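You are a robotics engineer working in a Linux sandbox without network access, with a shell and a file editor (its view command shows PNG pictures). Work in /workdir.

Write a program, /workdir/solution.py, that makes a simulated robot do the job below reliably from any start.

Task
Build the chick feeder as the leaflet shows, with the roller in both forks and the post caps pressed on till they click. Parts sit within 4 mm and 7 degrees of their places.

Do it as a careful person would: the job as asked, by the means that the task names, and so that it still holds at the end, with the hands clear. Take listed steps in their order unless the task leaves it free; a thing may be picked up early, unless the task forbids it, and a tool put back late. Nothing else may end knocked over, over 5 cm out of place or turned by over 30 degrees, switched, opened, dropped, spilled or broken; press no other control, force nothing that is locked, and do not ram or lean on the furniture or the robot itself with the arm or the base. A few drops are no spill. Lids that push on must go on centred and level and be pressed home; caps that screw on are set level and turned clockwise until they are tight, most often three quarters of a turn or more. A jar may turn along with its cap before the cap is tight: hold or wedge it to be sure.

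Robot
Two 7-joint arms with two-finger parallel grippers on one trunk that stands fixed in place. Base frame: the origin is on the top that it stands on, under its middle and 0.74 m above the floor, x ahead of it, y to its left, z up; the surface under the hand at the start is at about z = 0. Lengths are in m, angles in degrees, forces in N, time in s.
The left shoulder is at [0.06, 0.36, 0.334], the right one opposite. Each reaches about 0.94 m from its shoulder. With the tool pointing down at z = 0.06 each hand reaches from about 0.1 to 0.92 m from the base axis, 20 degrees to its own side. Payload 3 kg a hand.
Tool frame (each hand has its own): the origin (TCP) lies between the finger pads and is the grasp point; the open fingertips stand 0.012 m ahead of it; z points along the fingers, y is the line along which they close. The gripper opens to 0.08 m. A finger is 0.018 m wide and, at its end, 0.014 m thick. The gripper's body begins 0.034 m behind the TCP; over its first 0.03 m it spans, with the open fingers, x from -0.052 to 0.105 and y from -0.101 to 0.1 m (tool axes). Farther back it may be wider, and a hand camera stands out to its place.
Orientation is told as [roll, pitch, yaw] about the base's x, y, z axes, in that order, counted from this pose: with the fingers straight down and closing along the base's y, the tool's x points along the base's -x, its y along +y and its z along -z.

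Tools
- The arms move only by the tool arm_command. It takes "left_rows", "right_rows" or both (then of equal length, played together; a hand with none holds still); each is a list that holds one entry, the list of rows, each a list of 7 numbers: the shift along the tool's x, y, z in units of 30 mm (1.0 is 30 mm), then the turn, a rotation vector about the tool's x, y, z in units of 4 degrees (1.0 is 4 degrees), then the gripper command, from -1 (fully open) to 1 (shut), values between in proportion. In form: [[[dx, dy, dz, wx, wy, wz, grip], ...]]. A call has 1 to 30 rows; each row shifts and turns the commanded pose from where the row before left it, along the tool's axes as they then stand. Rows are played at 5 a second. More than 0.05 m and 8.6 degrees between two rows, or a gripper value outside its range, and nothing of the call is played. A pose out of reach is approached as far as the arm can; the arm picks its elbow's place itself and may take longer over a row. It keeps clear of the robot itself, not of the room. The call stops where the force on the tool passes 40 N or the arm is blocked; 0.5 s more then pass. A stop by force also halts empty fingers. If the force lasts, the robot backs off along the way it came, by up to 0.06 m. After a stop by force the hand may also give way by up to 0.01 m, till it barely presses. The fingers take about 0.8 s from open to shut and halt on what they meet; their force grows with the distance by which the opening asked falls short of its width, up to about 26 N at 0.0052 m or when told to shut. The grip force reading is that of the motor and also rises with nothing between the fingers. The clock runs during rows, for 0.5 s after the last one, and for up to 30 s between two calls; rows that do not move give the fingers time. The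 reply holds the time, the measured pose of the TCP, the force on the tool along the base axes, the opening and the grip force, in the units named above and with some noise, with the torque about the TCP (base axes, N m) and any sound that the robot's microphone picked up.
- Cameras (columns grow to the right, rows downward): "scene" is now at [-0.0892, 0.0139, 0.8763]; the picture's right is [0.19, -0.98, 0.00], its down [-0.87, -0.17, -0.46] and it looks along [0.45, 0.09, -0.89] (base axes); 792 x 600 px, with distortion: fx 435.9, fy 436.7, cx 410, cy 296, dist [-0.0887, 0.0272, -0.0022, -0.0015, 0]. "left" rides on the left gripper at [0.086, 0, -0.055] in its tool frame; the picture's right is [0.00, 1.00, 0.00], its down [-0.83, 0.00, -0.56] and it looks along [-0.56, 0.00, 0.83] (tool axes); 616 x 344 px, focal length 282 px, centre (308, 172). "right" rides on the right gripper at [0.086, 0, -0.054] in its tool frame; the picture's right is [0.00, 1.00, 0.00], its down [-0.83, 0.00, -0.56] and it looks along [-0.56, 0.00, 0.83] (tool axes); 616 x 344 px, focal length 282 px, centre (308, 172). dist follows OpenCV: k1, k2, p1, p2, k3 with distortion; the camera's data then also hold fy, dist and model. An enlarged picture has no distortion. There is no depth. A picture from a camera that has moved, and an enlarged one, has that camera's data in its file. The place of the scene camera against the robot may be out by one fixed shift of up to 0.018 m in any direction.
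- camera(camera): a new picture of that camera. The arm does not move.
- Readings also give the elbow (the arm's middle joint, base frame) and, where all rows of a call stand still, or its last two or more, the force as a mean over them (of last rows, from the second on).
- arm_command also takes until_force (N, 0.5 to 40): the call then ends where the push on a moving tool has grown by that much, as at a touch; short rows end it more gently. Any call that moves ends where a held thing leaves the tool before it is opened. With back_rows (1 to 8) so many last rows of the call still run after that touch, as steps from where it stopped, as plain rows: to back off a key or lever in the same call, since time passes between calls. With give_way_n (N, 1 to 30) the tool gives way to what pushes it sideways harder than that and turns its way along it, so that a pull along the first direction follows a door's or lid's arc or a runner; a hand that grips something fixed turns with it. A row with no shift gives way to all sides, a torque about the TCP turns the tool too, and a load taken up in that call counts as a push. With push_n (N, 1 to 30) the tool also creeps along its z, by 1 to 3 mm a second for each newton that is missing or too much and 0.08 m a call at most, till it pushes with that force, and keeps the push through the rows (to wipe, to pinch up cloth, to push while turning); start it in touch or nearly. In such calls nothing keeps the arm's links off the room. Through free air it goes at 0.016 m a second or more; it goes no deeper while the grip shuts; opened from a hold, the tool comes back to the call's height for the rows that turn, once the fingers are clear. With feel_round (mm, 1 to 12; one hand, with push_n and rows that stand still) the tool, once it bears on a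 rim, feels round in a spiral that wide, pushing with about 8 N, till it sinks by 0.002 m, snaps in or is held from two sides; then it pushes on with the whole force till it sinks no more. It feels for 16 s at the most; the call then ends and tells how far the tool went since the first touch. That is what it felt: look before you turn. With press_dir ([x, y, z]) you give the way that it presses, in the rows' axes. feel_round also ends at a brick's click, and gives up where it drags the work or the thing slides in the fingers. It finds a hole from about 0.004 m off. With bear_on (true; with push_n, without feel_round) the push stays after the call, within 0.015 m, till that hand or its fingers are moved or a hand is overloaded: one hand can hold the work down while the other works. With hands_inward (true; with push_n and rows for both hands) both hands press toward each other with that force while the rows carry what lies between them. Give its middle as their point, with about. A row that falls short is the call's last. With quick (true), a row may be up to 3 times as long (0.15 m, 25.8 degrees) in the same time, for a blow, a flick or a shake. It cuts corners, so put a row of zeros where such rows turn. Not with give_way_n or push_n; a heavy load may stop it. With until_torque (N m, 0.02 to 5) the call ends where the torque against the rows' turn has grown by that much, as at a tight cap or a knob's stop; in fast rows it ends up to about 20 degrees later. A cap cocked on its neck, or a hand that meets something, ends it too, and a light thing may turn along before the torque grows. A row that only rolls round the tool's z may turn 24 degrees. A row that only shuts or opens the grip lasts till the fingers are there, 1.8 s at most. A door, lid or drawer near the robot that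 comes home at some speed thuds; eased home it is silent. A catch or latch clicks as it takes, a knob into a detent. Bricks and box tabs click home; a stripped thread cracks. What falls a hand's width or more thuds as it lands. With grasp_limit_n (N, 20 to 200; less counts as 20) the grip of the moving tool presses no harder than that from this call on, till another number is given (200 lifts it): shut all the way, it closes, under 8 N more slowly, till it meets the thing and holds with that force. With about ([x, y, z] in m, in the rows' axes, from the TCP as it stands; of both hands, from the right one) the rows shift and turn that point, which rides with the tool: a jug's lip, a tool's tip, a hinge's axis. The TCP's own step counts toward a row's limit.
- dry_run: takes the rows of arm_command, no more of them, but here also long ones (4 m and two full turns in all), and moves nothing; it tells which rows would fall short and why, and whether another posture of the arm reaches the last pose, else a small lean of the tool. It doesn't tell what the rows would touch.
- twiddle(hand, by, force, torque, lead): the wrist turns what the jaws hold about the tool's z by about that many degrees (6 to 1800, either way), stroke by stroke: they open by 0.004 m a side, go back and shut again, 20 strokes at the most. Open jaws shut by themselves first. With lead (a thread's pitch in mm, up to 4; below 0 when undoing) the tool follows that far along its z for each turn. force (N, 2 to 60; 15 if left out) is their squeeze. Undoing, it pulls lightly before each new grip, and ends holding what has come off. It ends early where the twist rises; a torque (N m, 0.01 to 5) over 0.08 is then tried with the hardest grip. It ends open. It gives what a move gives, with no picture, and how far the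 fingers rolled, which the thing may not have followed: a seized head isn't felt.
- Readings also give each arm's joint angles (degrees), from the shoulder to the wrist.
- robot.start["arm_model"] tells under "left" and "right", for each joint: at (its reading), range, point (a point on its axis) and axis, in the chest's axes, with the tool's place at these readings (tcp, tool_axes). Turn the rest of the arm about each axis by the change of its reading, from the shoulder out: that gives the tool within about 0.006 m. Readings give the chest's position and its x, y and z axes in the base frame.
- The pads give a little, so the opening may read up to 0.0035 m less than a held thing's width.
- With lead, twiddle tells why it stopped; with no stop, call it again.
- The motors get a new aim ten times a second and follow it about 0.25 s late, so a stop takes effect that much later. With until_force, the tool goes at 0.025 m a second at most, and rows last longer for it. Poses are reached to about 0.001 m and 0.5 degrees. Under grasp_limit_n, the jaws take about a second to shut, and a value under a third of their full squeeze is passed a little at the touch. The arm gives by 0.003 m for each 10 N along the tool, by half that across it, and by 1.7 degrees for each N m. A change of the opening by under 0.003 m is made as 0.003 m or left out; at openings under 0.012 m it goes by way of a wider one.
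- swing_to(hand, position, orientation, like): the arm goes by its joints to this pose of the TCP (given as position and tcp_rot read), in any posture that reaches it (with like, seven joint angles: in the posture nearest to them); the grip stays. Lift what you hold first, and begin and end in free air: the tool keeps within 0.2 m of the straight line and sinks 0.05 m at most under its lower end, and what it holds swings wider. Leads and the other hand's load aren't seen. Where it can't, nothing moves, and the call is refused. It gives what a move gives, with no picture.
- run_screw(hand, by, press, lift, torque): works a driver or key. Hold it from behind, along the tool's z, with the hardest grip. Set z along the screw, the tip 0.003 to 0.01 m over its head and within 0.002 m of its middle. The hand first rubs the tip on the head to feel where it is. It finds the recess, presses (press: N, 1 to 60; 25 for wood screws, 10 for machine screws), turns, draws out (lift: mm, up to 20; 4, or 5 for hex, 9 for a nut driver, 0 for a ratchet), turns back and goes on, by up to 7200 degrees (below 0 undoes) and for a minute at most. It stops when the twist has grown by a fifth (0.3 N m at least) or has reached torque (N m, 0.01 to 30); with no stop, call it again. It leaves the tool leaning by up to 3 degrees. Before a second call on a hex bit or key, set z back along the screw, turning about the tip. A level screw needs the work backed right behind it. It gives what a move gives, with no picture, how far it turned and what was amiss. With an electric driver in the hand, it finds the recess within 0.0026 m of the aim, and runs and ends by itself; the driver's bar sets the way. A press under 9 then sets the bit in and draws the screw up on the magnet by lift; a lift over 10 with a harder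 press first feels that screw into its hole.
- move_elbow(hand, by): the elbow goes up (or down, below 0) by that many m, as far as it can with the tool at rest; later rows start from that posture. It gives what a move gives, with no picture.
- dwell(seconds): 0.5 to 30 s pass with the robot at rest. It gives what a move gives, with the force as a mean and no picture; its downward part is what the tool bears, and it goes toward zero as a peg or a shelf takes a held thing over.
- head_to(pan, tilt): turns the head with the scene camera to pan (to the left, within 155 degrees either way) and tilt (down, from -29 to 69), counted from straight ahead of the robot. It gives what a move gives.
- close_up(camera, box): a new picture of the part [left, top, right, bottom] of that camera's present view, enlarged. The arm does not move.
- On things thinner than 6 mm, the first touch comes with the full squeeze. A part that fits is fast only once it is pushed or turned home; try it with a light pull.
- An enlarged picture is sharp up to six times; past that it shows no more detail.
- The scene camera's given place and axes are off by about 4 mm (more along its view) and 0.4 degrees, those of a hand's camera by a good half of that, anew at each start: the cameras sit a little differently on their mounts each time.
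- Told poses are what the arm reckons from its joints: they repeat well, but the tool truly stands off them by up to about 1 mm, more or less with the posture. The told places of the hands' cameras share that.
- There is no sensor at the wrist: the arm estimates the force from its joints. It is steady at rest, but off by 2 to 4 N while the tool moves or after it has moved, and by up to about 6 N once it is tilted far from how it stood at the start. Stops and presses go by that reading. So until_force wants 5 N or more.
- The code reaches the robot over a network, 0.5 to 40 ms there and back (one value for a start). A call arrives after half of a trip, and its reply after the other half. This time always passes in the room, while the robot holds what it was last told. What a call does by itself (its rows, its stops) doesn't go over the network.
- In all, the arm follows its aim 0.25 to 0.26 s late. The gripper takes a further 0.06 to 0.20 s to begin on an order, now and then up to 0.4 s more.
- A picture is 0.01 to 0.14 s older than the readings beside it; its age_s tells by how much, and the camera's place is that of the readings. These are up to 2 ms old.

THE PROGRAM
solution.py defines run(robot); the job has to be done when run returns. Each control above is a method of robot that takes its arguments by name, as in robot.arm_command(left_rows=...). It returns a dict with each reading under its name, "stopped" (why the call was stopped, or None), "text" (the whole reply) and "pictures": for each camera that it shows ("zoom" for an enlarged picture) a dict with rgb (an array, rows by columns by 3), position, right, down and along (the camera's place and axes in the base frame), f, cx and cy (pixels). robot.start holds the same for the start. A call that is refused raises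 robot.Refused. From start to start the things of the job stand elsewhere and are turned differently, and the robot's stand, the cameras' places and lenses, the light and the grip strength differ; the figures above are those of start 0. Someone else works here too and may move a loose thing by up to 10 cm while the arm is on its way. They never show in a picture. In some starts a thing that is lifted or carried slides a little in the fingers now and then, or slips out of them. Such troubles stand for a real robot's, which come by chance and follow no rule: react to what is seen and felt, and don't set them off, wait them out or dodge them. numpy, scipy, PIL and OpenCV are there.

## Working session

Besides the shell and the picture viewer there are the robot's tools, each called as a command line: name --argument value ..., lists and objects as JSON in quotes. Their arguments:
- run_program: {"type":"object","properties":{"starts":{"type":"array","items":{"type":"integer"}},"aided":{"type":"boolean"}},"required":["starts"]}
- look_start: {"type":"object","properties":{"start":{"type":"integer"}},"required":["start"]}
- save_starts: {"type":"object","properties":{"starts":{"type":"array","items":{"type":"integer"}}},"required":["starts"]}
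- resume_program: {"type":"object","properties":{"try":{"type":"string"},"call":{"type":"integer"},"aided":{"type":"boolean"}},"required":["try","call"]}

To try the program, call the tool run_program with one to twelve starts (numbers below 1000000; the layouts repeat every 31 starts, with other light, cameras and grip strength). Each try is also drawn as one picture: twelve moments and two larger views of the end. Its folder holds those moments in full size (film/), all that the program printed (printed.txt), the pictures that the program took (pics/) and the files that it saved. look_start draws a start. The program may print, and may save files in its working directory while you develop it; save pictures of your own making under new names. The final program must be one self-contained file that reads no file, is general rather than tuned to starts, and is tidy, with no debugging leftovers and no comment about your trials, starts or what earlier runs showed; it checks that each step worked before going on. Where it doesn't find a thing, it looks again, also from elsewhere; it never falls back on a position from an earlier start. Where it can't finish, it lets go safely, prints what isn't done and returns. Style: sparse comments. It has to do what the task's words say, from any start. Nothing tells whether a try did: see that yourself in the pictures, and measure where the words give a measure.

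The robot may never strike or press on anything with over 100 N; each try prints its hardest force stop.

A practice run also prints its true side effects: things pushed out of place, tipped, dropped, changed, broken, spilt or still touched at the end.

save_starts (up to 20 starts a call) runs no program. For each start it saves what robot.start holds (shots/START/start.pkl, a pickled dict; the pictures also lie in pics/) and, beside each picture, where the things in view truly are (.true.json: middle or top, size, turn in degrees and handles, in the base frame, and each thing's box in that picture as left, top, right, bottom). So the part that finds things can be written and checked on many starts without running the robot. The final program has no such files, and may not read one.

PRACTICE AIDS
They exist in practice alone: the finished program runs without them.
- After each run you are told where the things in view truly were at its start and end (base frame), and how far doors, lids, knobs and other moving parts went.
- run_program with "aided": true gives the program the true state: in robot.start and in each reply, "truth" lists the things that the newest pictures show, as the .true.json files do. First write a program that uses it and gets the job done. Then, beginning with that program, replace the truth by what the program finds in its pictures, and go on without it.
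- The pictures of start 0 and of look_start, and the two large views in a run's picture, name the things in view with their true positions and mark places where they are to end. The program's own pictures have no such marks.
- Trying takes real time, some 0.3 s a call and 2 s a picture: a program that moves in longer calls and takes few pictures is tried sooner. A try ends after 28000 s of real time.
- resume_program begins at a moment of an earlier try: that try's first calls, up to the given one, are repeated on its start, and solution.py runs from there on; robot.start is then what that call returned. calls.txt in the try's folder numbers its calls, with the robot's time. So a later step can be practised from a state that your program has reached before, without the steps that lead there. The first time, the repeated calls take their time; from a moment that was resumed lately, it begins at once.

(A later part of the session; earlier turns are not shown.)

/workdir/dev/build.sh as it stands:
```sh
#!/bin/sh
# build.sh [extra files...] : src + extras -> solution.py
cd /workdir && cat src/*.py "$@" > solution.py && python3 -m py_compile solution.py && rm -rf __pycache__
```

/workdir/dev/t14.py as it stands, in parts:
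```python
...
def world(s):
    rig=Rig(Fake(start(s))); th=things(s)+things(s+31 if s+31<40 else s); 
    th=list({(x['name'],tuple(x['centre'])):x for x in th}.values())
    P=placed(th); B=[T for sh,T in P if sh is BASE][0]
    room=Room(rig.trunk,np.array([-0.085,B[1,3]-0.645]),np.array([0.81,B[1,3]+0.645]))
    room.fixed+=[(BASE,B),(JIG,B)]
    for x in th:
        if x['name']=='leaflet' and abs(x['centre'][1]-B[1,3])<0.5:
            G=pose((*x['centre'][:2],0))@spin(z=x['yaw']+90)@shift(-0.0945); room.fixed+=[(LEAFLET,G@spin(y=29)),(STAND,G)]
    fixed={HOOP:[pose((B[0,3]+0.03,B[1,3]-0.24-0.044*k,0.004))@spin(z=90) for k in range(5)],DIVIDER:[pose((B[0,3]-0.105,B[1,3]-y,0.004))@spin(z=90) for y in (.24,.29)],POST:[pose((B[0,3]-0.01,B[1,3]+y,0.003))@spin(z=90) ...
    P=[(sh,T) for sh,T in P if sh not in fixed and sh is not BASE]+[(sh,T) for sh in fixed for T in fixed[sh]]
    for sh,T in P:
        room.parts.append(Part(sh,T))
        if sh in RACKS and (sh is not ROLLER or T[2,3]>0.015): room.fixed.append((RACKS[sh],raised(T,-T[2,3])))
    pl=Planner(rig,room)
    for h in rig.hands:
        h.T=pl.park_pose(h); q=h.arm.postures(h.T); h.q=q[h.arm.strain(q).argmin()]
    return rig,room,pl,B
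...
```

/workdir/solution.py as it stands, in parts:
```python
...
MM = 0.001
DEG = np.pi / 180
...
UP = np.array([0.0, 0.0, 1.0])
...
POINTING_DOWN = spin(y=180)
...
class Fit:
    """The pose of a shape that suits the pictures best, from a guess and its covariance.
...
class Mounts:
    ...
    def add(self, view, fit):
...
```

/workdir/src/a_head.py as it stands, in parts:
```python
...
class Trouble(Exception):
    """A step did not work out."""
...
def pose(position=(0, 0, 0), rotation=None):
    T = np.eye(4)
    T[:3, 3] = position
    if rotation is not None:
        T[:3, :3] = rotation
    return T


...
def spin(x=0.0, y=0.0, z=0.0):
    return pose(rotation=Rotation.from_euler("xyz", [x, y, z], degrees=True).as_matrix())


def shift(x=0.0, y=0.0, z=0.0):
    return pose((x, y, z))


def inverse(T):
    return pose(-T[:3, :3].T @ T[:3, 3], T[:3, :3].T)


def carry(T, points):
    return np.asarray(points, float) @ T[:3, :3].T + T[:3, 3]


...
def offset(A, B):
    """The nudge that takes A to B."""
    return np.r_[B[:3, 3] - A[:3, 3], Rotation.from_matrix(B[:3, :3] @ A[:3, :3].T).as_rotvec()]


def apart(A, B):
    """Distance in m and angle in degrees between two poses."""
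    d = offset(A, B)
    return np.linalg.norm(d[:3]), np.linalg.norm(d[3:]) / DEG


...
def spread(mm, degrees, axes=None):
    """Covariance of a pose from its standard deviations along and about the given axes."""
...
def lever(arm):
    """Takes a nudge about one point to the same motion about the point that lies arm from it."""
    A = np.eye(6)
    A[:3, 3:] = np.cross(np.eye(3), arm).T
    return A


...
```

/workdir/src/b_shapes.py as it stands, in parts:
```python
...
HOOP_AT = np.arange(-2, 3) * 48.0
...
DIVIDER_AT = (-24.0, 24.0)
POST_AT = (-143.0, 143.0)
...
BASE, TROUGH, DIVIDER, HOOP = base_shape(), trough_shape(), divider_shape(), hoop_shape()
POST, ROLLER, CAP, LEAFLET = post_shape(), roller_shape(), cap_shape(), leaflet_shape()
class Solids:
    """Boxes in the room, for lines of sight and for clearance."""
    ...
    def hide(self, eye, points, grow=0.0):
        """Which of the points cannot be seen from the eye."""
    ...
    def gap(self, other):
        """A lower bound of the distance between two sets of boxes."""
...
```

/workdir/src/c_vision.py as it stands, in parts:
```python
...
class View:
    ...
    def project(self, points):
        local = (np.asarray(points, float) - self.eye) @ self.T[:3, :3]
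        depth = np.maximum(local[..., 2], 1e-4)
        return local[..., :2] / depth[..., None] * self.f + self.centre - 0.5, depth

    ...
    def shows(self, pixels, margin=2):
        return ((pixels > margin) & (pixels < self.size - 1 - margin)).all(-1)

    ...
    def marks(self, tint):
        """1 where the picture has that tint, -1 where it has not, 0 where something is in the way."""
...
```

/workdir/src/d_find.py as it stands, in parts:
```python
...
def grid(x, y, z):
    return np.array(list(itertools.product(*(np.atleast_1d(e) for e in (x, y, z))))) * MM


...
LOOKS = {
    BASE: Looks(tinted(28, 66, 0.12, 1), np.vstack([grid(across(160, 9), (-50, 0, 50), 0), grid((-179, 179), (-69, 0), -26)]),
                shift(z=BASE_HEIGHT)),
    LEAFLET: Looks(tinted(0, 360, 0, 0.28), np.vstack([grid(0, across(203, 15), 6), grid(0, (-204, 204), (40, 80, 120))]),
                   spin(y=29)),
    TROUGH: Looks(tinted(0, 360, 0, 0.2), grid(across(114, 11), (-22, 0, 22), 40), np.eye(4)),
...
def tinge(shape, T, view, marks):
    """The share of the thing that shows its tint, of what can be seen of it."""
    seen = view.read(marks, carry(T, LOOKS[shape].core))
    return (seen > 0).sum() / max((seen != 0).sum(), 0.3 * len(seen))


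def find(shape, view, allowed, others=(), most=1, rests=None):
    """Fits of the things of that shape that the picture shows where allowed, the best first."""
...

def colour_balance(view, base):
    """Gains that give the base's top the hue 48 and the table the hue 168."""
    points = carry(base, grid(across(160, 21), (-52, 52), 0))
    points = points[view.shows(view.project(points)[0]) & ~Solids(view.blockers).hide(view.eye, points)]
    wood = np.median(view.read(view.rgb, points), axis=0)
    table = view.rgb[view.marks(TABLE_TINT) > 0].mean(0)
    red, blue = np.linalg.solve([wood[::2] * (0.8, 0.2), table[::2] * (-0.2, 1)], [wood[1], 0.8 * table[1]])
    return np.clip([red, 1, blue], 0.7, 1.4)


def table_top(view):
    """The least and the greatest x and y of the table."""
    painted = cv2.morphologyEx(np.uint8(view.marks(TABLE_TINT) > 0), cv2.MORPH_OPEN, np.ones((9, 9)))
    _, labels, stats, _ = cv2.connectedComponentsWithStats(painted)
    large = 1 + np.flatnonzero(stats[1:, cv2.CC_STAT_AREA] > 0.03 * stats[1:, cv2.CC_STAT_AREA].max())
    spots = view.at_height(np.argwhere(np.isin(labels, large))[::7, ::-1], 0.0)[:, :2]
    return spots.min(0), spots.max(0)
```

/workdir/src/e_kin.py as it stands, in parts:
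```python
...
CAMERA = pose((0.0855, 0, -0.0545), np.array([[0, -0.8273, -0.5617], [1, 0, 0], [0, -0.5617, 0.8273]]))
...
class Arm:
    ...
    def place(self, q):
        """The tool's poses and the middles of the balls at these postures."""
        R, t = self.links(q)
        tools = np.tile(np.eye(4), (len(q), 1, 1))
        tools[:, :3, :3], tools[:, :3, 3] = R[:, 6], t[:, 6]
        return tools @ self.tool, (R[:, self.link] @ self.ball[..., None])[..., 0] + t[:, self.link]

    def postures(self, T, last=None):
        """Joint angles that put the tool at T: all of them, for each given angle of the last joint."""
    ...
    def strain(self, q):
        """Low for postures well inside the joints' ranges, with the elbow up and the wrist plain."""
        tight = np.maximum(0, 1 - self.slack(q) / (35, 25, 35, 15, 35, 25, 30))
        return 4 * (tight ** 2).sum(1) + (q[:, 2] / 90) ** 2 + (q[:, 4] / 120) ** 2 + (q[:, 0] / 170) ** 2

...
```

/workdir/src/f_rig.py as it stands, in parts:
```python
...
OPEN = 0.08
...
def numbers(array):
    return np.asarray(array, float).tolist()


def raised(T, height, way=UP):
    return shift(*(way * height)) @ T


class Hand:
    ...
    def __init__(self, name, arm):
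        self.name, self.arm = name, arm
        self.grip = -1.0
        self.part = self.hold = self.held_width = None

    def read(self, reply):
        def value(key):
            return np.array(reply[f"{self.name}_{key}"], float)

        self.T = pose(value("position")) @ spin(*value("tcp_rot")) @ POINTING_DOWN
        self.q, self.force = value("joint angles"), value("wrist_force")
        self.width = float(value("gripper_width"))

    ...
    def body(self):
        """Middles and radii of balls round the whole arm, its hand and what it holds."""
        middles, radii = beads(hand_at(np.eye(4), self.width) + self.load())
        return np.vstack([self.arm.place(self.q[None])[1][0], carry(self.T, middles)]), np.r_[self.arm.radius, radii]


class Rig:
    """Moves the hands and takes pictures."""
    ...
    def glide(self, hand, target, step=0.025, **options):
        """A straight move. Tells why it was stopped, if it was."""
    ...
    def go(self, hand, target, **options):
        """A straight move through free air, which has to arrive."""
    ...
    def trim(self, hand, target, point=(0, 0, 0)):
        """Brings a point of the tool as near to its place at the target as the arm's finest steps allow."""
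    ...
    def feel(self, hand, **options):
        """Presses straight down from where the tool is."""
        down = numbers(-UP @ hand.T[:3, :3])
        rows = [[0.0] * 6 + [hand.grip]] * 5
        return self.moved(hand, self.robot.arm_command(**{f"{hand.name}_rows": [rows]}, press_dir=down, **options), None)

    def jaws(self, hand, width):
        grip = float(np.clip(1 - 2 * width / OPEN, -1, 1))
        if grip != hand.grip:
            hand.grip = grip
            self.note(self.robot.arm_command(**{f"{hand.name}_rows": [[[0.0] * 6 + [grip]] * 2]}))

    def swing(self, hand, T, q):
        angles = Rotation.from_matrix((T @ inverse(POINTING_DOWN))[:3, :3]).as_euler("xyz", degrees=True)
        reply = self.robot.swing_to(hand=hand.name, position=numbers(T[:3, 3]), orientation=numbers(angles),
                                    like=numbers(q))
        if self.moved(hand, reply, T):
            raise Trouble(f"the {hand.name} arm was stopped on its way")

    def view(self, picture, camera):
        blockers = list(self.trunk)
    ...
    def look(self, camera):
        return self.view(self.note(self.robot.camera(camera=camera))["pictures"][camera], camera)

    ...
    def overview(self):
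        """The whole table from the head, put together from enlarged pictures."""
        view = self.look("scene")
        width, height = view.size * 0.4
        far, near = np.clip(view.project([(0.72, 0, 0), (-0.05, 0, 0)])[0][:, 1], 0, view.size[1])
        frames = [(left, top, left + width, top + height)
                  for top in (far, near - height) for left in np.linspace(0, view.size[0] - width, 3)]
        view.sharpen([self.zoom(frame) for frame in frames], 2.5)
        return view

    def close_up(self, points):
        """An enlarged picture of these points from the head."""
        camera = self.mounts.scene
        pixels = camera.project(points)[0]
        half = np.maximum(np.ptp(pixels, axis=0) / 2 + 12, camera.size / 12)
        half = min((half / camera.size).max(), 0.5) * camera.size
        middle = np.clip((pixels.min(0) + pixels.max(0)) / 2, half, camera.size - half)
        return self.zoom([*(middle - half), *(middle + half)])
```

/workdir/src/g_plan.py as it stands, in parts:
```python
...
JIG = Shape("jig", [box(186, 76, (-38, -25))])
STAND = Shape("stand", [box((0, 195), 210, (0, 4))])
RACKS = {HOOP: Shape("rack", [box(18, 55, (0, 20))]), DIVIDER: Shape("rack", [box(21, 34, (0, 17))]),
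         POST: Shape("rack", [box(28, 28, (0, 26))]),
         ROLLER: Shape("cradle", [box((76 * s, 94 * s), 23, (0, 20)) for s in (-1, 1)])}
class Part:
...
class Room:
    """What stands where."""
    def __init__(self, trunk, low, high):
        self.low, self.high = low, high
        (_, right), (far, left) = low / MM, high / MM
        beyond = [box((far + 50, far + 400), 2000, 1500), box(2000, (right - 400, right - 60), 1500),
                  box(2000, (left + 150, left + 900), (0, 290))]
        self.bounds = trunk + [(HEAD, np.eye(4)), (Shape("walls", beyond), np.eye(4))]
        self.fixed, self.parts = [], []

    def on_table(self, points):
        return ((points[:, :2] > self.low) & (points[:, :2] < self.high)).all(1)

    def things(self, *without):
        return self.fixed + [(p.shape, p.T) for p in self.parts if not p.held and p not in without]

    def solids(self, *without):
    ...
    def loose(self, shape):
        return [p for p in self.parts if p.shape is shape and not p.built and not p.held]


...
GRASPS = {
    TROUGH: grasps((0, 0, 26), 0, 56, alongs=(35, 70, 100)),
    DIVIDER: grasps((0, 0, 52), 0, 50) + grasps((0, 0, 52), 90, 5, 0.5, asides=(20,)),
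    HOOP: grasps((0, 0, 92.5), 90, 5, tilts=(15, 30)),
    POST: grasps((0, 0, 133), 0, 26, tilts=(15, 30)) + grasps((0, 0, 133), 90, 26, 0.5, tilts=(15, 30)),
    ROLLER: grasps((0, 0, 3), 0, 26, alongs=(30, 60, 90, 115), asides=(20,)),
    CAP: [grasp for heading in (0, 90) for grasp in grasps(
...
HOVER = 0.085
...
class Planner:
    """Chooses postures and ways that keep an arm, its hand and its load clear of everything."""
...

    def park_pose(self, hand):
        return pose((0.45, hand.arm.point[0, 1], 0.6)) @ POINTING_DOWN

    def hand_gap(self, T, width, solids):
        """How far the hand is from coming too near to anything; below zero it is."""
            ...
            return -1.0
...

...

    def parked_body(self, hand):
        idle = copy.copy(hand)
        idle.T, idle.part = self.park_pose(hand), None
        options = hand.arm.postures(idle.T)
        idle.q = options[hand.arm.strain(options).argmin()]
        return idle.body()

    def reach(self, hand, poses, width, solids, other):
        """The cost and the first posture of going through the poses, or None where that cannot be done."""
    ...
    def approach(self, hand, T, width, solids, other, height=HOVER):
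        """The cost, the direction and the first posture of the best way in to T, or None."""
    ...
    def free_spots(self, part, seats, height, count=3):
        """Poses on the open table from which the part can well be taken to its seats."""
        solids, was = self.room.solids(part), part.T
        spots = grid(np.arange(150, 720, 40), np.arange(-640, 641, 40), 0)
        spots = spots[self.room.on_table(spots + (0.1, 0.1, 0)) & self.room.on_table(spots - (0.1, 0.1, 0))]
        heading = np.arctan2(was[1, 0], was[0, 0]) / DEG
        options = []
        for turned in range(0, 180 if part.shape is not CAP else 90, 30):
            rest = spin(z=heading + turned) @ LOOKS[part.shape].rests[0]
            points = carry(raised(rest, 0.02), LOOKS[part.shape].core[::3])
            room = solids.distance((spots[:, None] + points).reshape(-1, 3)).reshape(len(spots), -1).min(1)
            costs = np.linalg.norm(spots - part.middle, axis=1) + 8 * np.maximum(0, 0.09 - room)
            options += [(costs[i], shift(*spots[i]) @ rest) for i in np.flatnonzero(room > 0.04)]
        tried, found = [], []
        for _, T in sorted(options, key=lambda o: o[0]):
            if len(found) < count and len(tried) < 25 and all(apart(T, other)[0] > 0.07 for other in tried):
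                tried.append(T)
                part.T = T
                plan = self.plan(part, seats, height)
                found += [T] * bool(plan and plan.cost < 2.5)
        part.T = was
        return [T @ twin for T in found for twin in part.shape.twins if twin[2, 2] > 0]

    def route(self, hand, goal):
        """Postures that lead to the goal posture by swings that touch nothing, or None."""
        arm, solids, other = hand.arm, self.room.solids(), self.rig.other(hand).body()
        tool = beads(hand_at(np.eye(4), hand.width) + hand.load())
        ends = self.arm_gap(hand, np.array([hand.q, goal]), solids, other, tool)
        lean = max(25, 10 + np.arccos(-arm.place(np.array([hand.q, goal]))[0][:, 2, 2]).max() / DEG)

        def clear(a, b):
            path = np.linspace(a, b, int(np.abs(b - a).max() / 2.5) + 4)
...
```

```bash
cd /workdir && python3 - <<'E'
p='/workdir/src/g_plan.py'; s=open(p).read()
s=s.replace("alongs=(30, 60, 90, 115)","alongs=(30, 60, 90, 120)")
s=s.replace('''        self.fixed, self.parts = [], []
''','''        self.fixed, self.parts, self.base = [], [], None
''').replace('''        return self.fixed + [(p.shape, p.T) for p in self.parts if not p.held and p not in without]
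''','''        parts = [(p.shape, p.T) for p in self.parts if not p.held and p not in without]
        return self.fixed + [(BASE, self.base), (JIG, self.base)] + parts
''')
s=s.replace('''    def route(self, hand, goal):''','''    def vantage(self, hands, point, distance, headings):
        """A hand, pose and posture from which its camera sees the point, or None. Earlier headings are preferred."""
        solids, options = self.room.solids(), []
        for hand in hands:
            other = self.rig.other(hand).body()
            for (rank, heading), tilt in itertools.product(enumerate(headings), (0, 15, -15)):
                T = shift(*point) @ spin(z=heading) @ spin(y=tilt) @ POINTING_DOWN
                T = T @ shift(*-carry(CAMERA, (0, 0, distance)))
                if solids.hide(carry(T, CAMERA[:3, 3]), point[None] + UP * 0.03)[0]:
                    continue
                found = self.hand_gap(T, OPEN, solids) > 0.025 and self.reach(hand, [T], OPEN, solids, other)
                if found:
                    travel = np.abs(found[1] - hand.q).sum() / 500
                    options.append((found[0] + travel + abs(tilt) / 30 + 4 * rank / len(headings), hand, T, found[1]))
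        return min(options, key=lambda o: o[0])[1:] if options else None

    def route(self, hand, goal):''')
s=s.replace('''    def parked_body(self, hand):
        idle = copy.copy(hand)
        idle.T, idle.part = self.park_pose(hand), None
        options = hand.arm.postures(idle.T)
        idle.q = options[hand.arm.strain(options).argmin()]
        return idle.body()
''','''    def parked_body(self, hand):
        idle = copy.copy(hand)
        (idle.T, idle.q), idle.part = hand.park, None
        return idle.body()
''').replace('''    def park_pose(self, hand):
        return pose((0.45, hand.arm.point[0, 1], 0.6)) @ POINTING_DOWN

''','')
open(p,'w').write(s)
p='/workdir/src/f_rig.py'; s=open(p).read()
s=s.replace('''        self.part = self.hold = self.held_width = None
''','''        self.part = self.hold = self.held_width = None
        high = pose((0.45, arm.point[0, 1], 0.6)) @ POINTING_DOWN
        options = arm.postures(high)
        self.park = high, options[arm.strain(options).argmin()]
''').replace('''        view = self.look("scene")
        width''','''        self.head = self.look("scene")
        view = copy.copy(self.head)
        width''').replace("camera = self.mounts.scene","camera = self.head")
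s=s.replace('''        reply = self.robot.swing_to(hand=hand.name, position=numbers(T[:3, 3]), orientation=numbers(angles),
                                    like=numbers(q))
''','''        try:
            reply = self.robot.swing_to(hand=hand.name, position=numbers(T[:3, 3]), orientation=numbers(angles),
                                        like=numbers(q))
        except self.robot.Refused as refusal:
            raise Trouble(f"the {hand.name} arm cannot swing there: {refusal}")
''')
open(p,'w').write(s)
p='/workdir/src/d_find.py'; s=open(p).read()
a=s.index('    found = []\n    for fit in sorted(fits'); b=s.index('def colour_balance')
s=s[:a]+'''    found, taken = [], [(other, T) for other, T in others if other in LOOKS]
    for fit in sorted(fits, key=lambda f: -f.support * f.tinge):
        middle = carry(fit.T, shape.middle)
        twice = any(other is shape and np.linalg.norm(carry(T, shape.middle) - middle) < 0.022 for other, T in taken)
        if fit.tinge > 0.7 and fit.support > 0.38 and not twice and Solids([(shape, fit.T)]).gap(Solids(taken)) > -6 * MM:
            found.append(fit)
            taken.append((shape, fit.T))
    return found[:most]


'''+s[b:]
open(p,'w').write(s)
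p='/workdir/dev/t14.py'; s=open(p).read()
s=s.replace("room.fixed+=[(BASE,B),(JIG,B)]","room.base=B").replace("h.T=pl.park_pose(h); q=h.arm.postures(h.T); h.q=q[h.arm.strain(q).argmin()]","h.T,h.q=h.park")
open(p,'w').write(s)
E
cat > src/h_job.py <<'E'


# ---------------------------------------------------------------- the job

class Moved(Trouble):
    """The part is no longer where it was seen."""


class Step:
    """A part's place on the base in mm, and how far above that place it starts to go in."""

    def __init__(self, shape, x, z, entry):
        self.shape, self.place, self.entry = shape, shift(x * MM, 0, z * MM), entry * MM
        self.part = None


def leaflet_steps():
    return ([Step(TROUGH, 0, -7, 7)] + [Step(DIVIDER, x, -4, 37) for x in DIVIDER_AT]
            + [Step(HOOP, x, -22, 22) for x in HOOP_AT] + [Step(POST, x, -24, 24) for x in POST_AT]
            + [Step(ROLLER, 0, 98, 36)] + [Step(CAP, x, 110, 11) for x in POST_AT])


def nearest_twin(shape, T, like):
    return min((T @ twin for twin in shape.twins), key=lambda option: apart(option, like)[1])


def heading_of(T):
    return np.arctan2(T[1, 0], T[0, 0]) / DEG


class Job:
    def __init__(self, robot):
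        self.rig, self.steps = Rig(robot), leaflet_steps()
        self.room = self.planner = None
        self.banned = set()

    # ---- getting about

    def travel(self, hand, T, q):
        route = self.planner.route(hand, q)
        if route is None:
            raise Trouble(f"there is no clear way for the {hand.name} arm")
        for via in route:
            tools = hand.arm.place(np.linspace(hand.q, via, 9))[0][:, :3, 3]
            bow = np.linalg.norm(tools - np.linspace(tools[0], tools[-1], 9), axis=1).max()
            if bow > 0.15 or tools[:, 2].min() < min(tools[0, 2], tools[-1, 2]) - 0.035:
                middle = (hand.q + via) / 2
                self.rig.swing(hand, hand.arm.place(middle[None])[0][0], middle)
            self.rig.swing(hand, T if via is route[-1] else hand.arm.place(via[None])[0][0], via)

    def park(self, *hands):
        for hand in hands:
            if apart(hand.T, hand.park[0])[0] > 0.02:
                self.travel(hand, *hand.park)

    def peek(self, hands, point, distance, headings):
        """A picture of the point from a hand's camera, or None where no hand gets there."""
        found = self.planner.vantage(hands, point, distance, headings)
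        if found is None:
            return None
        hand, T, q = found
        try:
            self.travel(hand, T, q)
        except Trouble:
            return None
        return self.rig.look(hand.name)

    # ---- finding things

    def survey(self):
        rig = self.rig
        for hand in rig.hands:
            rig.glide(hand, raised(hand.T, max(0.0, 0.45 - hand.T[2, 3])), step=0.04)
            rig.swing(hand, *hand.park)
        for pan, tilt in ((0, 62), (12, 58), (-12, 58)):
            rig.robot.head_to(pan=pan, tilt=tilt)
            view = rig.overview()
            self.room = Room(rig.trunk, *table_top(view))
            bases = find(BASE, view, self.room.on_table)
            if bases:
                break
        else:
            raise Trouble("the base was not found")
        self.planner, self.room.base = Planner(rig, self.room), bases[0].T
        view.balance = rig.balance["scene"] = colour_balance(view, self.room.base)
        for fit in find(LEAFLET, view, self.room.on_table):
            self.room.fixed += [(LEAFLET, fit.T), (STAND, fit.T @ spin(y=-29))]
        self.spot(view)
        self.calibrate(view, bases[0])
        self.search()

    def calibrate(self, overview, fit):
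        """Both hands look at the bare base from several sides, which tells how each camera sits."""
        rig, room = self.rig, self.room
        rig.mounts.add(overview, fit)
        for hand in rig.hands:
            seen = 0
            for distance, heading in ((0.26, 90), (0.2, 0), (0.2, 180), (0.3, 270)):
                headings = heading + heading_of(room.base) % 180 - 90 + np.array([0, 20, -20, 40, -40])
                view = self.peek([hand], room.base[:3, 3], distance, headings)
                if view is None:
                    continue
                doubt = spread(3, 0.5) if seen else spread((10, 10, 8), (0.5, 0.5, 1))
                fit = Fit(BASE, room.base if seen or hand is rig.hands[0] else rig.mounts.base, doubt, [view],
                          [t for t in room.things() if t[0] not in (BASE, JIG)], tries=300)
                if fit.support > 0.55:
                    rig.mounts.add(view, fit)
                    rig.balance.setdefault(hand.name, colour_balance(view, fit.T))
                    seen += 1
                    self.settle(rig.mounts.base)
            if not seen:
                raise Trouble(f"the {hand.name} camera did not see the base")
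            self.park(hand)

    def settle(self, base):
        """Moves all that the head has seen along with the base, to where the hands see it."""
        room = self.room
        change = shift(*(base - room.base)[:2, 3]) @ pose(room.base[:3, 3]) @ spin(
            z=heading_of(base) - heading_of(room.base)) @ pose(-room.base[:3, 3])
        room.base, room.fixed = base, [(shape, change @ T) for shape, T in room.fixed]
        for part in room.parts:
            part.T = change @ part.T

    def missing(self, shape):
        return sum(step.shape is shape for step in self.steps) - sum(p.shape is shape for p in self.room.parts)

    def spot(self, view, allowed=None):
        """Takes note of the missing parts that the picture shows."""
        room = self.room
        view.blockers += [(shape, T) for shape, T in room.fixed if shape is LEAFLET]
        for shape in GRASPS:
            if self.missing(shape):
                for fit in find(shape, view, allowed or room.on_table, room.things(), self.missing(shape)):
                    room.parts.append(Part(shape, fit.T))
                    if shape in RACKS and shape is not ROLLER:
                        room.fixed.append((RACKS[shape], pose((*fit.T[:2, 3], 0)) @ spin(z=heading_of(fit.T))))

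    def search(self, near=None):
        """Looks for missing parts with the hands' cameras, first where the head cannot see."""
        room = self.room
        spots = grid(np.arange(40, 800, 45), np.arange(-900, 900, 45), 10)
        spots = spots[room.on_table(spots) & (Solids(room.bounds + room.fixed).distance(spots) > 0.01)]
        worth = np.where(Solids(self.rig.head.blockers + room.things()).hide(self.rig.head.eye, spots), 1.0, 0.02)
        worth *= np.where(spots[:, 0] < 0.55, 1.0, 0.1)
        if near is not None:
            worth += 5 * (np.linalg.norm(spots - near, axis=1) < 0.15)
        for _ in range(24):
            if not any(self.missing(shape) for shape in GRASPS):
                return
            close = cdist(spots, spots) < 0.12
            best = (close @ worth + 0.1 * worth).argmax()
            view = self.peek(self.rig.hands, spots[best], 0.3, np.random.default_rng(best).permutation(12) * 30)
            worth[close[best]] *= 0.5
            if view is not None:
                self.spot(view)
                pixels, depth = view.project(spots)
                hidden = Solids(view.blockers + room.things()).hide(view.eye, spots)
                worth[view.shows(pixels, 25) & (depth < 0.42) & ~hidden] *= 0.02

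    def sight(self, part, views, doubt):
        """Measures a loose part again; the last picture has to show it."""
        shape, others = part.shape, self.room.things(part)
        lean = 2.0 if shape is HOOP else 0.3
        radius = np.hypot(*shape.half[:2]) / MM
        cov = spread((doubt, doubt, 1.0), (lean, lean, min(doubt / radius / DEG, 6.0)))
        fit = Fit(shape, part.T, cov, views, others)
        if fit.supports[-1] > 0.3 and tinge(shape, fit.T, views[-1], views[-1].marks(LOOKS[shape].tint)) > 0.6:
            part.T = fit.T
            return
        self.room.parts.remove(part)
        self.lost = part.middle
        raise Moved(f"the {shape.name} has been moved")

    # ---- picking up

    def pick(self, plan):
        rig, (_, part, hand, grasp, _) = self.rig, plan
        self.park(rig.other(hand))
        found = self.planner.approach(hand, part.T @ grasp.T, grasp.opening, self.room.solids(), rig.other(hand).body())
        if found is None:
            raise Trouble(f"the {part.shape.name} cannot be reached")
        _, way, q = found
        rig.jaws(hand, grasp.opening)
        self.travel(hand, raised(part.T @ grasp.T, HOVER, way), q)
        planned, views = part.T, [rig.look(hand.name)]
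        self.sight(part, views, 3.0)
        if self.planner.hand_gap(part.T @ grasp.T, grasp.opening, self.room.solids()) < -1.5 * MM:
            raise Moved(f"the {part.shape.name} lies otherwise than it seemed")
        self.way = way
        rig.go(hand, raised(part.T @ grasp.T, 0.035, way))
        views.append(rig.look(hand.name))
        self.sight(part, views, 1.5)
        rig.trim(hand, raised(part.T @ grasp.T, 0.035, way))
        if rig.glide(hand, raised(hand.aim, -0.035, way), step=0.004, until_force=7):
            raise Trouble(f"the fingers met something beside the {part.shape.name}")
        views.append(rig.look(hand.name))
        self.sight(part, views, 1.0)
        rig.trim(hand, part.T @ grasp.T)
        rig.jaws(hand, 0)
        if not -3.5 * MM < hand.width - grasp.width < 2.5 * MM:
            raise Trouble(f"the {part.shape.name} was not gripped well")
        hand.part, hand.held_width, part.held = part, hand.width, True
        hand.hold = inverse(hand.T) @ part.T @ grasp.T @ inverse(grasp.shut)
        lift = 0.03 if part.shape in RACKS else 0.008
        if rig.glide(hand, raised(hand.aim, lift), step=0.006):
            raise Trouble(f"the {part.shape.name} does not come up")
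        rig.go(hand, raised(hand.aim, HOVER - lift, way))

    # ---- putting in

    def seat(self, step, like=None):
        """Where the step's part belongs, judged by the part that takes it."""
        T = self.room.base @ step.place
        taker = {DIVIDER: TROUGH, CAP: POST}.get(step.shape)
        takers = [s for s in self.steps if s.shape is taker and s.part]
        if takers:
            other = min(takers, key=lambda s: apart(s.place, step.place)[0])
            stands = nearest_twin(taker, other.part.T, self.room.base)
            T = stands @ inverse(other.place) @ step.place
        return T if like is None else nearest_twin(step.shape, T, like)

    def measure(self, hand, step):
        """Looks at the held part and at its place from the hand and from the head."""
        rig, room, shape = self.rig, self.room, step.shape
        T = hand.T @ hand.hold
        wrist = rig.look(hand.name)
        head = rig.close_up(np.vstack([carry(T, shape.corners), carry(room.base, BASE.corners)]))
        others = [t for t in room.things() if t[0] not in (BASE, JIG)] + [(shape, T)]
        was = room.base
        room.base = Fit(BASE, was, spread((0.7, 0.7, 0.2), (0.05, 0.05, 0.15)), [wrist], others, tries=30).T
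        fit = Fit(BASE, room.base, spread(1.0, 0.1), [head], others, tries=30)
        head.T = room.base @ inverse(fit.T) @ head.T
        for other in self.steps:
            if other.part:
                other.part.T = room.base @ inverse(was) @ other.part.T
                if (shape, other.shape) in ((DIVIDER, TROUGH), (CAP, POST), (ROLLER, POST)):
                    cov = spread((0.4, 0.4, 0.2), (0.05, 0.05, 0.2) if other.shape is TROUGH else 0.5)
                    other.part.T = Fit(other.shape, other.part.T, cov, [wrist, head],
                                       room.things(other.part) + [(shape, T)], tries=30).T
        arm = lever(T[:3, 3] - hand.T[:3, 3])
        for slip in (1, 4):
            cov = spread((1.5 * slip, 0.4, 1.5 * slip), (4.0 if shape is HOOP else 0.4, 2.0 * slip, 0.5), hand.T)
            fit = Fit(shape, T, arm @ cov @ arm.T, [wrist, head], room.things())
            if fit.support > 0.4:
                hand.hold = inverse(hand.T) @ fit.T
                return fit
        raise Trouble(f"the {shape.name} cannot be made out in the fingers")

    def align(self, hand, step, height, aside=(0, 0)):
        """Brings the held part over its place, that far above where it starts to go in."""
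        seat = self.seat(step, hand.T @ hand.hold)
        target = shift(*aside, step.entry + height) @ seat @ inverse(hand.hold)
        if step.shape is HOOP:
            tips = carry(target, hand.hold[:3, 3])
            target = target @ spin(x=-Rotation.from_matrix(inverse(self.upright)[:3, :3] @ target[:3, :3]).as_rotvec()[0] / DEG)
            target = shift(*tips - carry(target, hand.hold[:3, 3])) @ target
        if apart(hand.T, target)[0] > 3 * MM:
            self.rig.go(hand, target, step=0.012)
        self.rig.trim(hand, target, hand.hold[:3, 3])

    def height(self, hand, step):
        return (hand.T @ hand.hold)[2, 3] - self.seat(step)[2, 3]

    def lower(self, hand, step, to, force=6):
        """Lowers the held part to that height above its place. Tells whether it touched on the way."""
        down = self.height(hand, step) - to
        return bool(self.rig.glide(hand, raised(hand.aim, -down), step=0.0012, until_force=force))

    def insert(self, hand, step):
        rig = self.rig
        for attempt in range(6):
            self.measure(hand, step)
            self.align(hand, step, 3 * MM)
            self.measure(hand, step)
            self.align(hand, step, 3 * MM)
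            self.lower(hand, step, step.entry - 6 * MM)
            if step.shape in (TROUGH, DIVIDER) and self.height(hand, step) > step.entry - 4 * MM:
                rig.feel(hand, push_n=10, feel_round=3)
            if self.height(hand, step) < step.entry - 3.5 * MM:
                self.lower(hand, step, -3 * MM, force=10)
                if step.shape is CAP:
                    rig.heard = ""
                    rig.glide(hand, raised(hand.aim, -12 * MM), step=0.001, until_force=24)
                self.measure(hand, step)
                if self.height(hand, step) < (5 if step.shape is CAP else 2.5) * MM:
                    return
            rig.glide(hand, raised(hand.aim, step.entry + 6 * MM - self.height(hand, step)), step=0.005)
        raise Trouble(f"the {step.shape.name} does not go in")

    def let_go(self, hand, height=0.06):
        part, hand.part = hand.part, None
        part.T, part.held = hand.T @ hand.hold, False
        self.rig.jaws(hand, hand.held_width + 14 * MM)
        self.rig.go(hand, raised(hand.aim, height), step=0.015)
        return part

    def carry_to(self, hand, seat, height):
        found = self.planner.approach(hand, seat @ inverse(hand.hold), hand.width + 12 * MM, self.room.solids(),
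                                      self.rig.other(hand).body(), height)
        if found is None:
            raise Trouble(f"the {hand.part.shape.name} cannot be brought to its place")
        self.travel(hand, raised(seat @ inverse(hand.hold), height, found[1]), found[2])

    def seats(self, step):
        return [self.seat(step) @ twin for twin in step.shape.twins if twin[2, 2] > 0]

    def build(self, step):
        parts = sorted(self.room.loose(step.shape), key=lambda p: np.linalg.norm(p.middle - self.seat(step)[:3, 3]))
        plans = [self.planner.plan(part, self.seats(step), step.entry + 0.04, banned=self.banned) for part in parts[:2]]
        plan = min(filter(None, plans), key=lambda p: p.cost, default=None)
        if plan is None:
            raise Trouble(f"no way was found to take the {step.shape.name}")
        self.plan, hand = plan, plan.hand
        self.pick(plan)
        self.carry_to(hand, plan.seat, step.entry + 0.04)
        self.upright = hand.T
        self.insert(hand, step)
        part = self.let_go(hand)
        fit = Fit(step.shape, self.seat(step, part.T), spread(1.0, 2.0 if step.shape is HOOP else 0.5),
                  [self.rig.look(hand.name)], self.room.things(part))
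        part.T, part.built, step.part = fit.T, True, part

    def work(self):
        self.survey()
        for step in self.steps:
            self.build(step)
        self.park(*self.rig.hands)


def run(robot):
    Job(robot).work()
E
cat > dev/dbg.py <<'E'


import pickle,time,traceback
LOG=[]; TXT=open('log.txt','w'); STATE={}
def say(*a): print(*a,file=TXT,flush=True)
def f3(v,k=1000,n=1): return '['+' '.join('%.*f'%(n,x*k) for x in v)+']'
def fT(T): return f3(T[:3,3])+f3(Rotation.from_matrix(T[:3,:3]).as_euler('xyz',degrees=True),1)
def fd(A,B): d=offset(A,B); return f3(d[:3],1000,2)+f3(d[3:],1/DEG,2)
class Spy:
    def __init__(s,robot): s.r=robot; s.start=robot.start; s.Refused=robot.Refused; s.n=0; s.t=0
    def __getattr__(s,name):
        f=getattr(s.r,name)
        def call(**kw):
            s.n+=1
            try: r=f(**kw)
            except s.r.Refused as e: say('  #%d REFUSED'%s.n,name,kw if name!='arm_command' else '',e); raise
            s.t=r.get('time_s',s.t); job=STATE['job']
            if name in('camera','close_up'):
                p=list(r['pictures'].values())[0]; q=dict(p); q['jpg']=cv2.imencode('.png',q.pop('rgb'),[cv2.IMWRITE_PNG_COMPRESSION,1])[1]
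                LOG.append(dict(q,cam=kw['camera'],tag=STATE.get('tag',''),truth=r.get('truth'),call=s.n,mend=dict(job.rig.mounts.mend),balance=dict(job.rig.balance),
                    hands={h.name:(h.T.copy(),h.width,h.q,h.part and h.part.shape.name,h.hold) for h in job.rig.hands},
                    base=job.room and job.room.base,parts=job.room and [(p.shape.name,p.T,p.built,p.held) for p in job.room.parts]))
                STATE['truth']=r.get('truth')
            elif name in('arm_command','swing_to'):
                h=kw.get('hand') or ('left' if 'left_rows' in kw else 'right'); opt={k:v for k,v in kw.items() if not k.endswith('rows') and k not in('hand','position','orientation','like','press_dir')}
                ex=[l for l in r['text'].split('\n') if not l.startswith(('left_','right_','chest','head','time_s','stopped','right joints','left joints','truth'))]
                if name=='swing_to':
                    d=np.abs(np.array(r[h+'_joint angles'])-kw['like']).max()
                    if d>8: ex.append('posture off %.0f: %s vs %s'%(d,r[h+'_joint angles'],np.round(kw['like'])))
                if r['stopped'] or opt or ex: say('  #%d t=%.0f %s %s'%(s.n,s.t,name[:5],h[0]),opt,f3(r[h+'_position']),'F',r[h+'_wrist_force'],'w',r[h+'_gripper_width'],(r['stopped'] or '')[:100],str(ex)[:260] if ex else '')
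            return r
        return call
def wrap(cls,name,before=None,after=None):
    f=getattr(cls,name)
    def g(self,*a,**k):
        if before: before(self,*a,**k)
        r=f(self,*a,**k)
        if after: after(self,r,*a,**k)
        return r
    setattr(cls,name,g)
def tag(t): STATE['tag']=t
def true_of(shape,T):
    names={'trough':'feed trough','hoop':'wire hoop','divider':'trough divider','post':'forked post','roller':'guard roller','cap':'post cap','base':'feeder base'}
    c=carry(T,shape.middle); xs=[x for x in STATE.get('truth') or [] if x['name']==names[shape.name]]
    if not xs: return ''
    x=min(xs,key=lambda x:np.linalg.norm(x['centre']-c)); return 'err%s tilt %s'%(f3(c-x['centre']),x['tilt'])
def plan_text(pl):
    g=pl.grasp; return '%s %s cost %.1f tool %s part %s'%(pl.part.shape.name,pl.hand.name,pl.cost,fT(g.T@POINTING_DOWN),fT(pl.part.T))
wrap(Job,'pick',lambda j,pl:(tag('pick '+pl.part.shape.name),say('#%d t=%.0f PICK'%(j.rig.robot.n,j.rig.robot.t),plan_text(pl))),lambda j,r,pl:say('  held',f3([pl.hand.width]),'hold vs nominal',fd(inverse(pl.grasp.shut),pl.hand.hold)))
wrap(Job,'sight',lambda j,p,*a,**k:STATE.update(was=p.T),lambda j,r,p,*a,**k:say('  sight pic',len(LOG)-1,fd(STATE['was'],p.T),true_of(p.shape,p.T)))
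def after_measure(j,fit,h,step,*a,**k):
    T=h.T@h.hold; say('  measure pic',len(LOG)-2,'sup',f3(fit.supports,1,2),'dhold',fd(h.T@STATE['was'],T),'vs seat',fd(j.seat(step,T),T),'dbase',f3(offset(STATE['b'],j.room.base)[:3],1000,2),true_of(step.shape,T))
wrap(Job,'measure',lambda j,h,step,*a,**k:(tag('measure '+step.shape.name),STATE.update(was=h.hold,b=j.room.base)),after_measure)
wrap(Job,'lower',None,lambda j,r,h,step,*a,**k:say('  lower ->%.1f (entry %.0f)'%(j.height(h,step)*1000,step.entry*1000),r))
wrap(Job,'build',None,lambda j,r,step:step.part and say('  BUILT',step.shape.name,fd(j.seat(step,step.part.T),step.part.T),true_of(step.shape,step.part.T)))
wrap(Job,'survey',None,lambda j,r:say('SURVEY t=%.0f base'%j.rig.robot.t,fT(j.room.base),[p.shape.name[0] for p in j.room.parts],{c:fT(m) for c,m in j.rig.mounts.mend.items()},[s[0][0] for s in j.rig.mounts.sightings]))
_init=Trouble.__init__
def _ti(self,*a): _init(self,*a); say('  !!',type(self).__name__,*a)
Trouble.__init__=_ti
_Jinit=Job.__init__
def _ji(self,robot): STATE['job']=self; _Jinit(self,robot)
Job.__init__=_ji
_run=run
def run(robot):
    spy=Spy(robot); t=time.time()
    try: _run(spy)
    except Exception: say(traceback.format_exc()); print(traceback.format_exc()[-300:])
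    finally:
        pickle.dump(LOG,open('log.pkl','wb')); say('END t=%.0f calls %d real %.0f cpu %.0f'%(spy.t,spy.n,time.time()-t,time.process_time()))
E
dev/build.sh dev/dbg.py
```

```text
(no output)
```

run_program --starts '[0]' --aided true

```text
start 0: the program ran to its end; ended at 6 s after 6 calls; force stops 0; side effects: none; picture: runs/015_start0/film.png
truly, at the start (base frame, m): feed trough middle [0.217, 0.078, 0.02], turned 73.0 degrees; wire hoop middle [0.415, -0.15, 0.052], turned -90.0 degrees; wire hoop middle [0.415, -0.194, 0.052], turned -90.0 degrees; wire hoop middle [0.415, -0.238, 0.052], turned -90.0 degrees; wire hoop middle [0.415, -0.282, 0.052], turned -90.0 degrees; wire hoop middle [0.415, -0.326, 0.052], turned -90.0 degrees; trough divider middle [0.28, -0.15, 0.033], turned -90.0 degrees; forked post middle [0.375, 0.48, 0.076], turned -90.0 degrees; trough divider middle [0.28, -0.2, 0.033], turned -90.0 degrees; forked post middle [0.375, 0.405, 0.076], turned -90.0 degrees; guard roller middle [0.34, 0.335, 0.017], turned 0.0 degrees; post cap middle [0.511, -0.026, 0.009], turned -123.0 degrees; post cap middle [0.275, -0.345, 0.009], turned -86.0 degrees; leaflet middle [0.667, 0.109, 0.133], turned -85.0 degrees; feeder base middle [0.385, 0.09, 0.019], turned -90.0 degrees
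truly, at the end (base frame, m): feed trough middle [0.217, 0.078, 0.02], turned 73.0 degrees; wire hoop middle [0.415, -0.15, 0.052], turned -90.0 degrees; wire hoop middle [0.415, -0.194, 0.052], turned -90.0 degrees; wire hoop middle [0.415, -0.238, 0.052], turned -90.0 degrees; wire hoop middle [0.415, -0.282, 0.052], turned -90.0 degrees; wire hoop middle [0.415, -0.326, 0.052], turned -90.0 degrees; trough divider middle [0.28, -0.15, 0.033], turned -90.0 degrees; forked post middle [0.375, 0.48, 0.076], turned -90.0 degrees; trough divider middle [0.28, -0.2, 0.033], turned -90.0 degrees; forked post middle [0.375, 0.405, 0.076], turned -90.0 degrees; guard roller middle [0.34, 0.335, 0.017], turned 0.0 degrees; post cap middle [0.511, -0.026, 0.009], turned -123.0 degrees; post cap middle [0.275, -0.345, 0.009], turned -86.0 degrees
 820, in read
    self.T = pose(value("position")) @ spin(*value("tcp_rot")) @ POINTING_DOWN
                  ~~~~~^^^^^^^^^^^^
  File "solution.py", line 818, in value
    return np.array(reply[f"{self.name}_{key}"], float)
                    ~~~~~^^^^^^^^^^^^^^^^^^^^^^
KeyError: 'left_position'
```

```bash
cd /workdir && sed -i 's/self.view(self.note(self.robot.camera(camera=camera))\["pictures"\]/self.view(self.robot.camera(camera=camera)["pictures"]/' src/f_rig.py && sed -i "s/print(traceback.format_exc()\[-300:\])/print(traceback.format_exc()[-120:])/" dev/dbg.py && dev/build.sh dev/dbg.py; wc -l solution.py
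```

```text
1607 solution.py
```

run_program --starts '[0]' --aided true

```text
start 0: the program ran to its end; ended at 151 s after 126 calls; force stops 0; side effects: none; picture: runs/016_start0/film.png
truly, at the start (base frame, m): feed trough middle [0.217, 0.078, 0.02], turned 73.0 degrees; wire hoop middle [0.415, -0.15, 0.052], turned -90.0 degrees; wire hoop middle [0.415, -0.194, 0.052], turned -90.0 degrees; wire hoop middle [0.415, -0.238, 0.052], turned -90.0 degrees; wire hoop middle [0.415, -0.282, 0.052], turned -90.0 degrees; wire hoop middle [0.415, -0.326, 0.052], turned -90.0 degrees; trough divider middle [0.28, -0.15, 0.033], turned -90.0 degrees; forked post middle [0.375, 0.48, 0.076], turned -90.0 degrees; trough divider middle [0.28, -0.2, 0.033], turned -90.0 degrees; forked post middle [0.375, 0.405, 0.076], turned -90.0 degrees; guard roller middle [0.34, 0.335, 0.017], turned 0.0 degrees; post cap middle [0.511, -0.026, 0.009], turned -123.0 degrees; post cap middle [0.275, -0.345, 0.009], turned -86.0 degrees; leaflet middle [0.667, 0.109, 0.133], turned -85.0 degrees; feeder base middle [0.385, 0.09, 0.019], turned -90.0 degrees
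truly, at the end (base frame, m): feed trough middle [0.384, 0.09, 0.051], turned 90.0 degrees; wire hoop middle [0.415, -0.15, 0.052], turned -90.0 degrees; wire hoop middle [0.415, -0.194, 0.052], turned -90.0 degrees; wire hoop middle [0.415, -0.238, 0.052], turned -90.0 degrees; wire hoop middle [0.415, -0.282, 0.052], turned -90.0 degrees; wire hoop middle [0.415, -0.326, 0.052], turned -90.0 degrees; trough divider middle [0.385, 0.066, 0.063], turned -90.0 degrees; forked post middle [0.375, 0.48, 0.076], turned -90.0 degrees; trough divider middle [0.384, 0.114, 0.063], turned -90.0 degrees; forked post middle [0.375, 0.405, 0.076], turned -90.0 degrees; guard roller middle [0.34, 0.335, 0.017], turned 0.0 degrees; post cap middle [0.511, -0.026, 0.009], turned -123.0 degrees; post cap middle [0.275, -0.345, 0.009], turned -86.0 degrees; feeder base middle [0.385, 0.09, 0.019], turned -90.0 degrees; leaflet middle [0.667, 0.109, 0.133], turned -85.0 degrees
solution.py:1169: RuntimeWarning: invalid value encountered in arccos
  lean = max(25, 10 + np.arccos(-arm.place(np.array([hand.q, goal]))[0][:, 2, 2]).max() / DEG)
.py", line 1379, in sight
    raise Moved(f"the {shape.name} has been moved")
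<run_path>.Moved: the hoop has been moved
```

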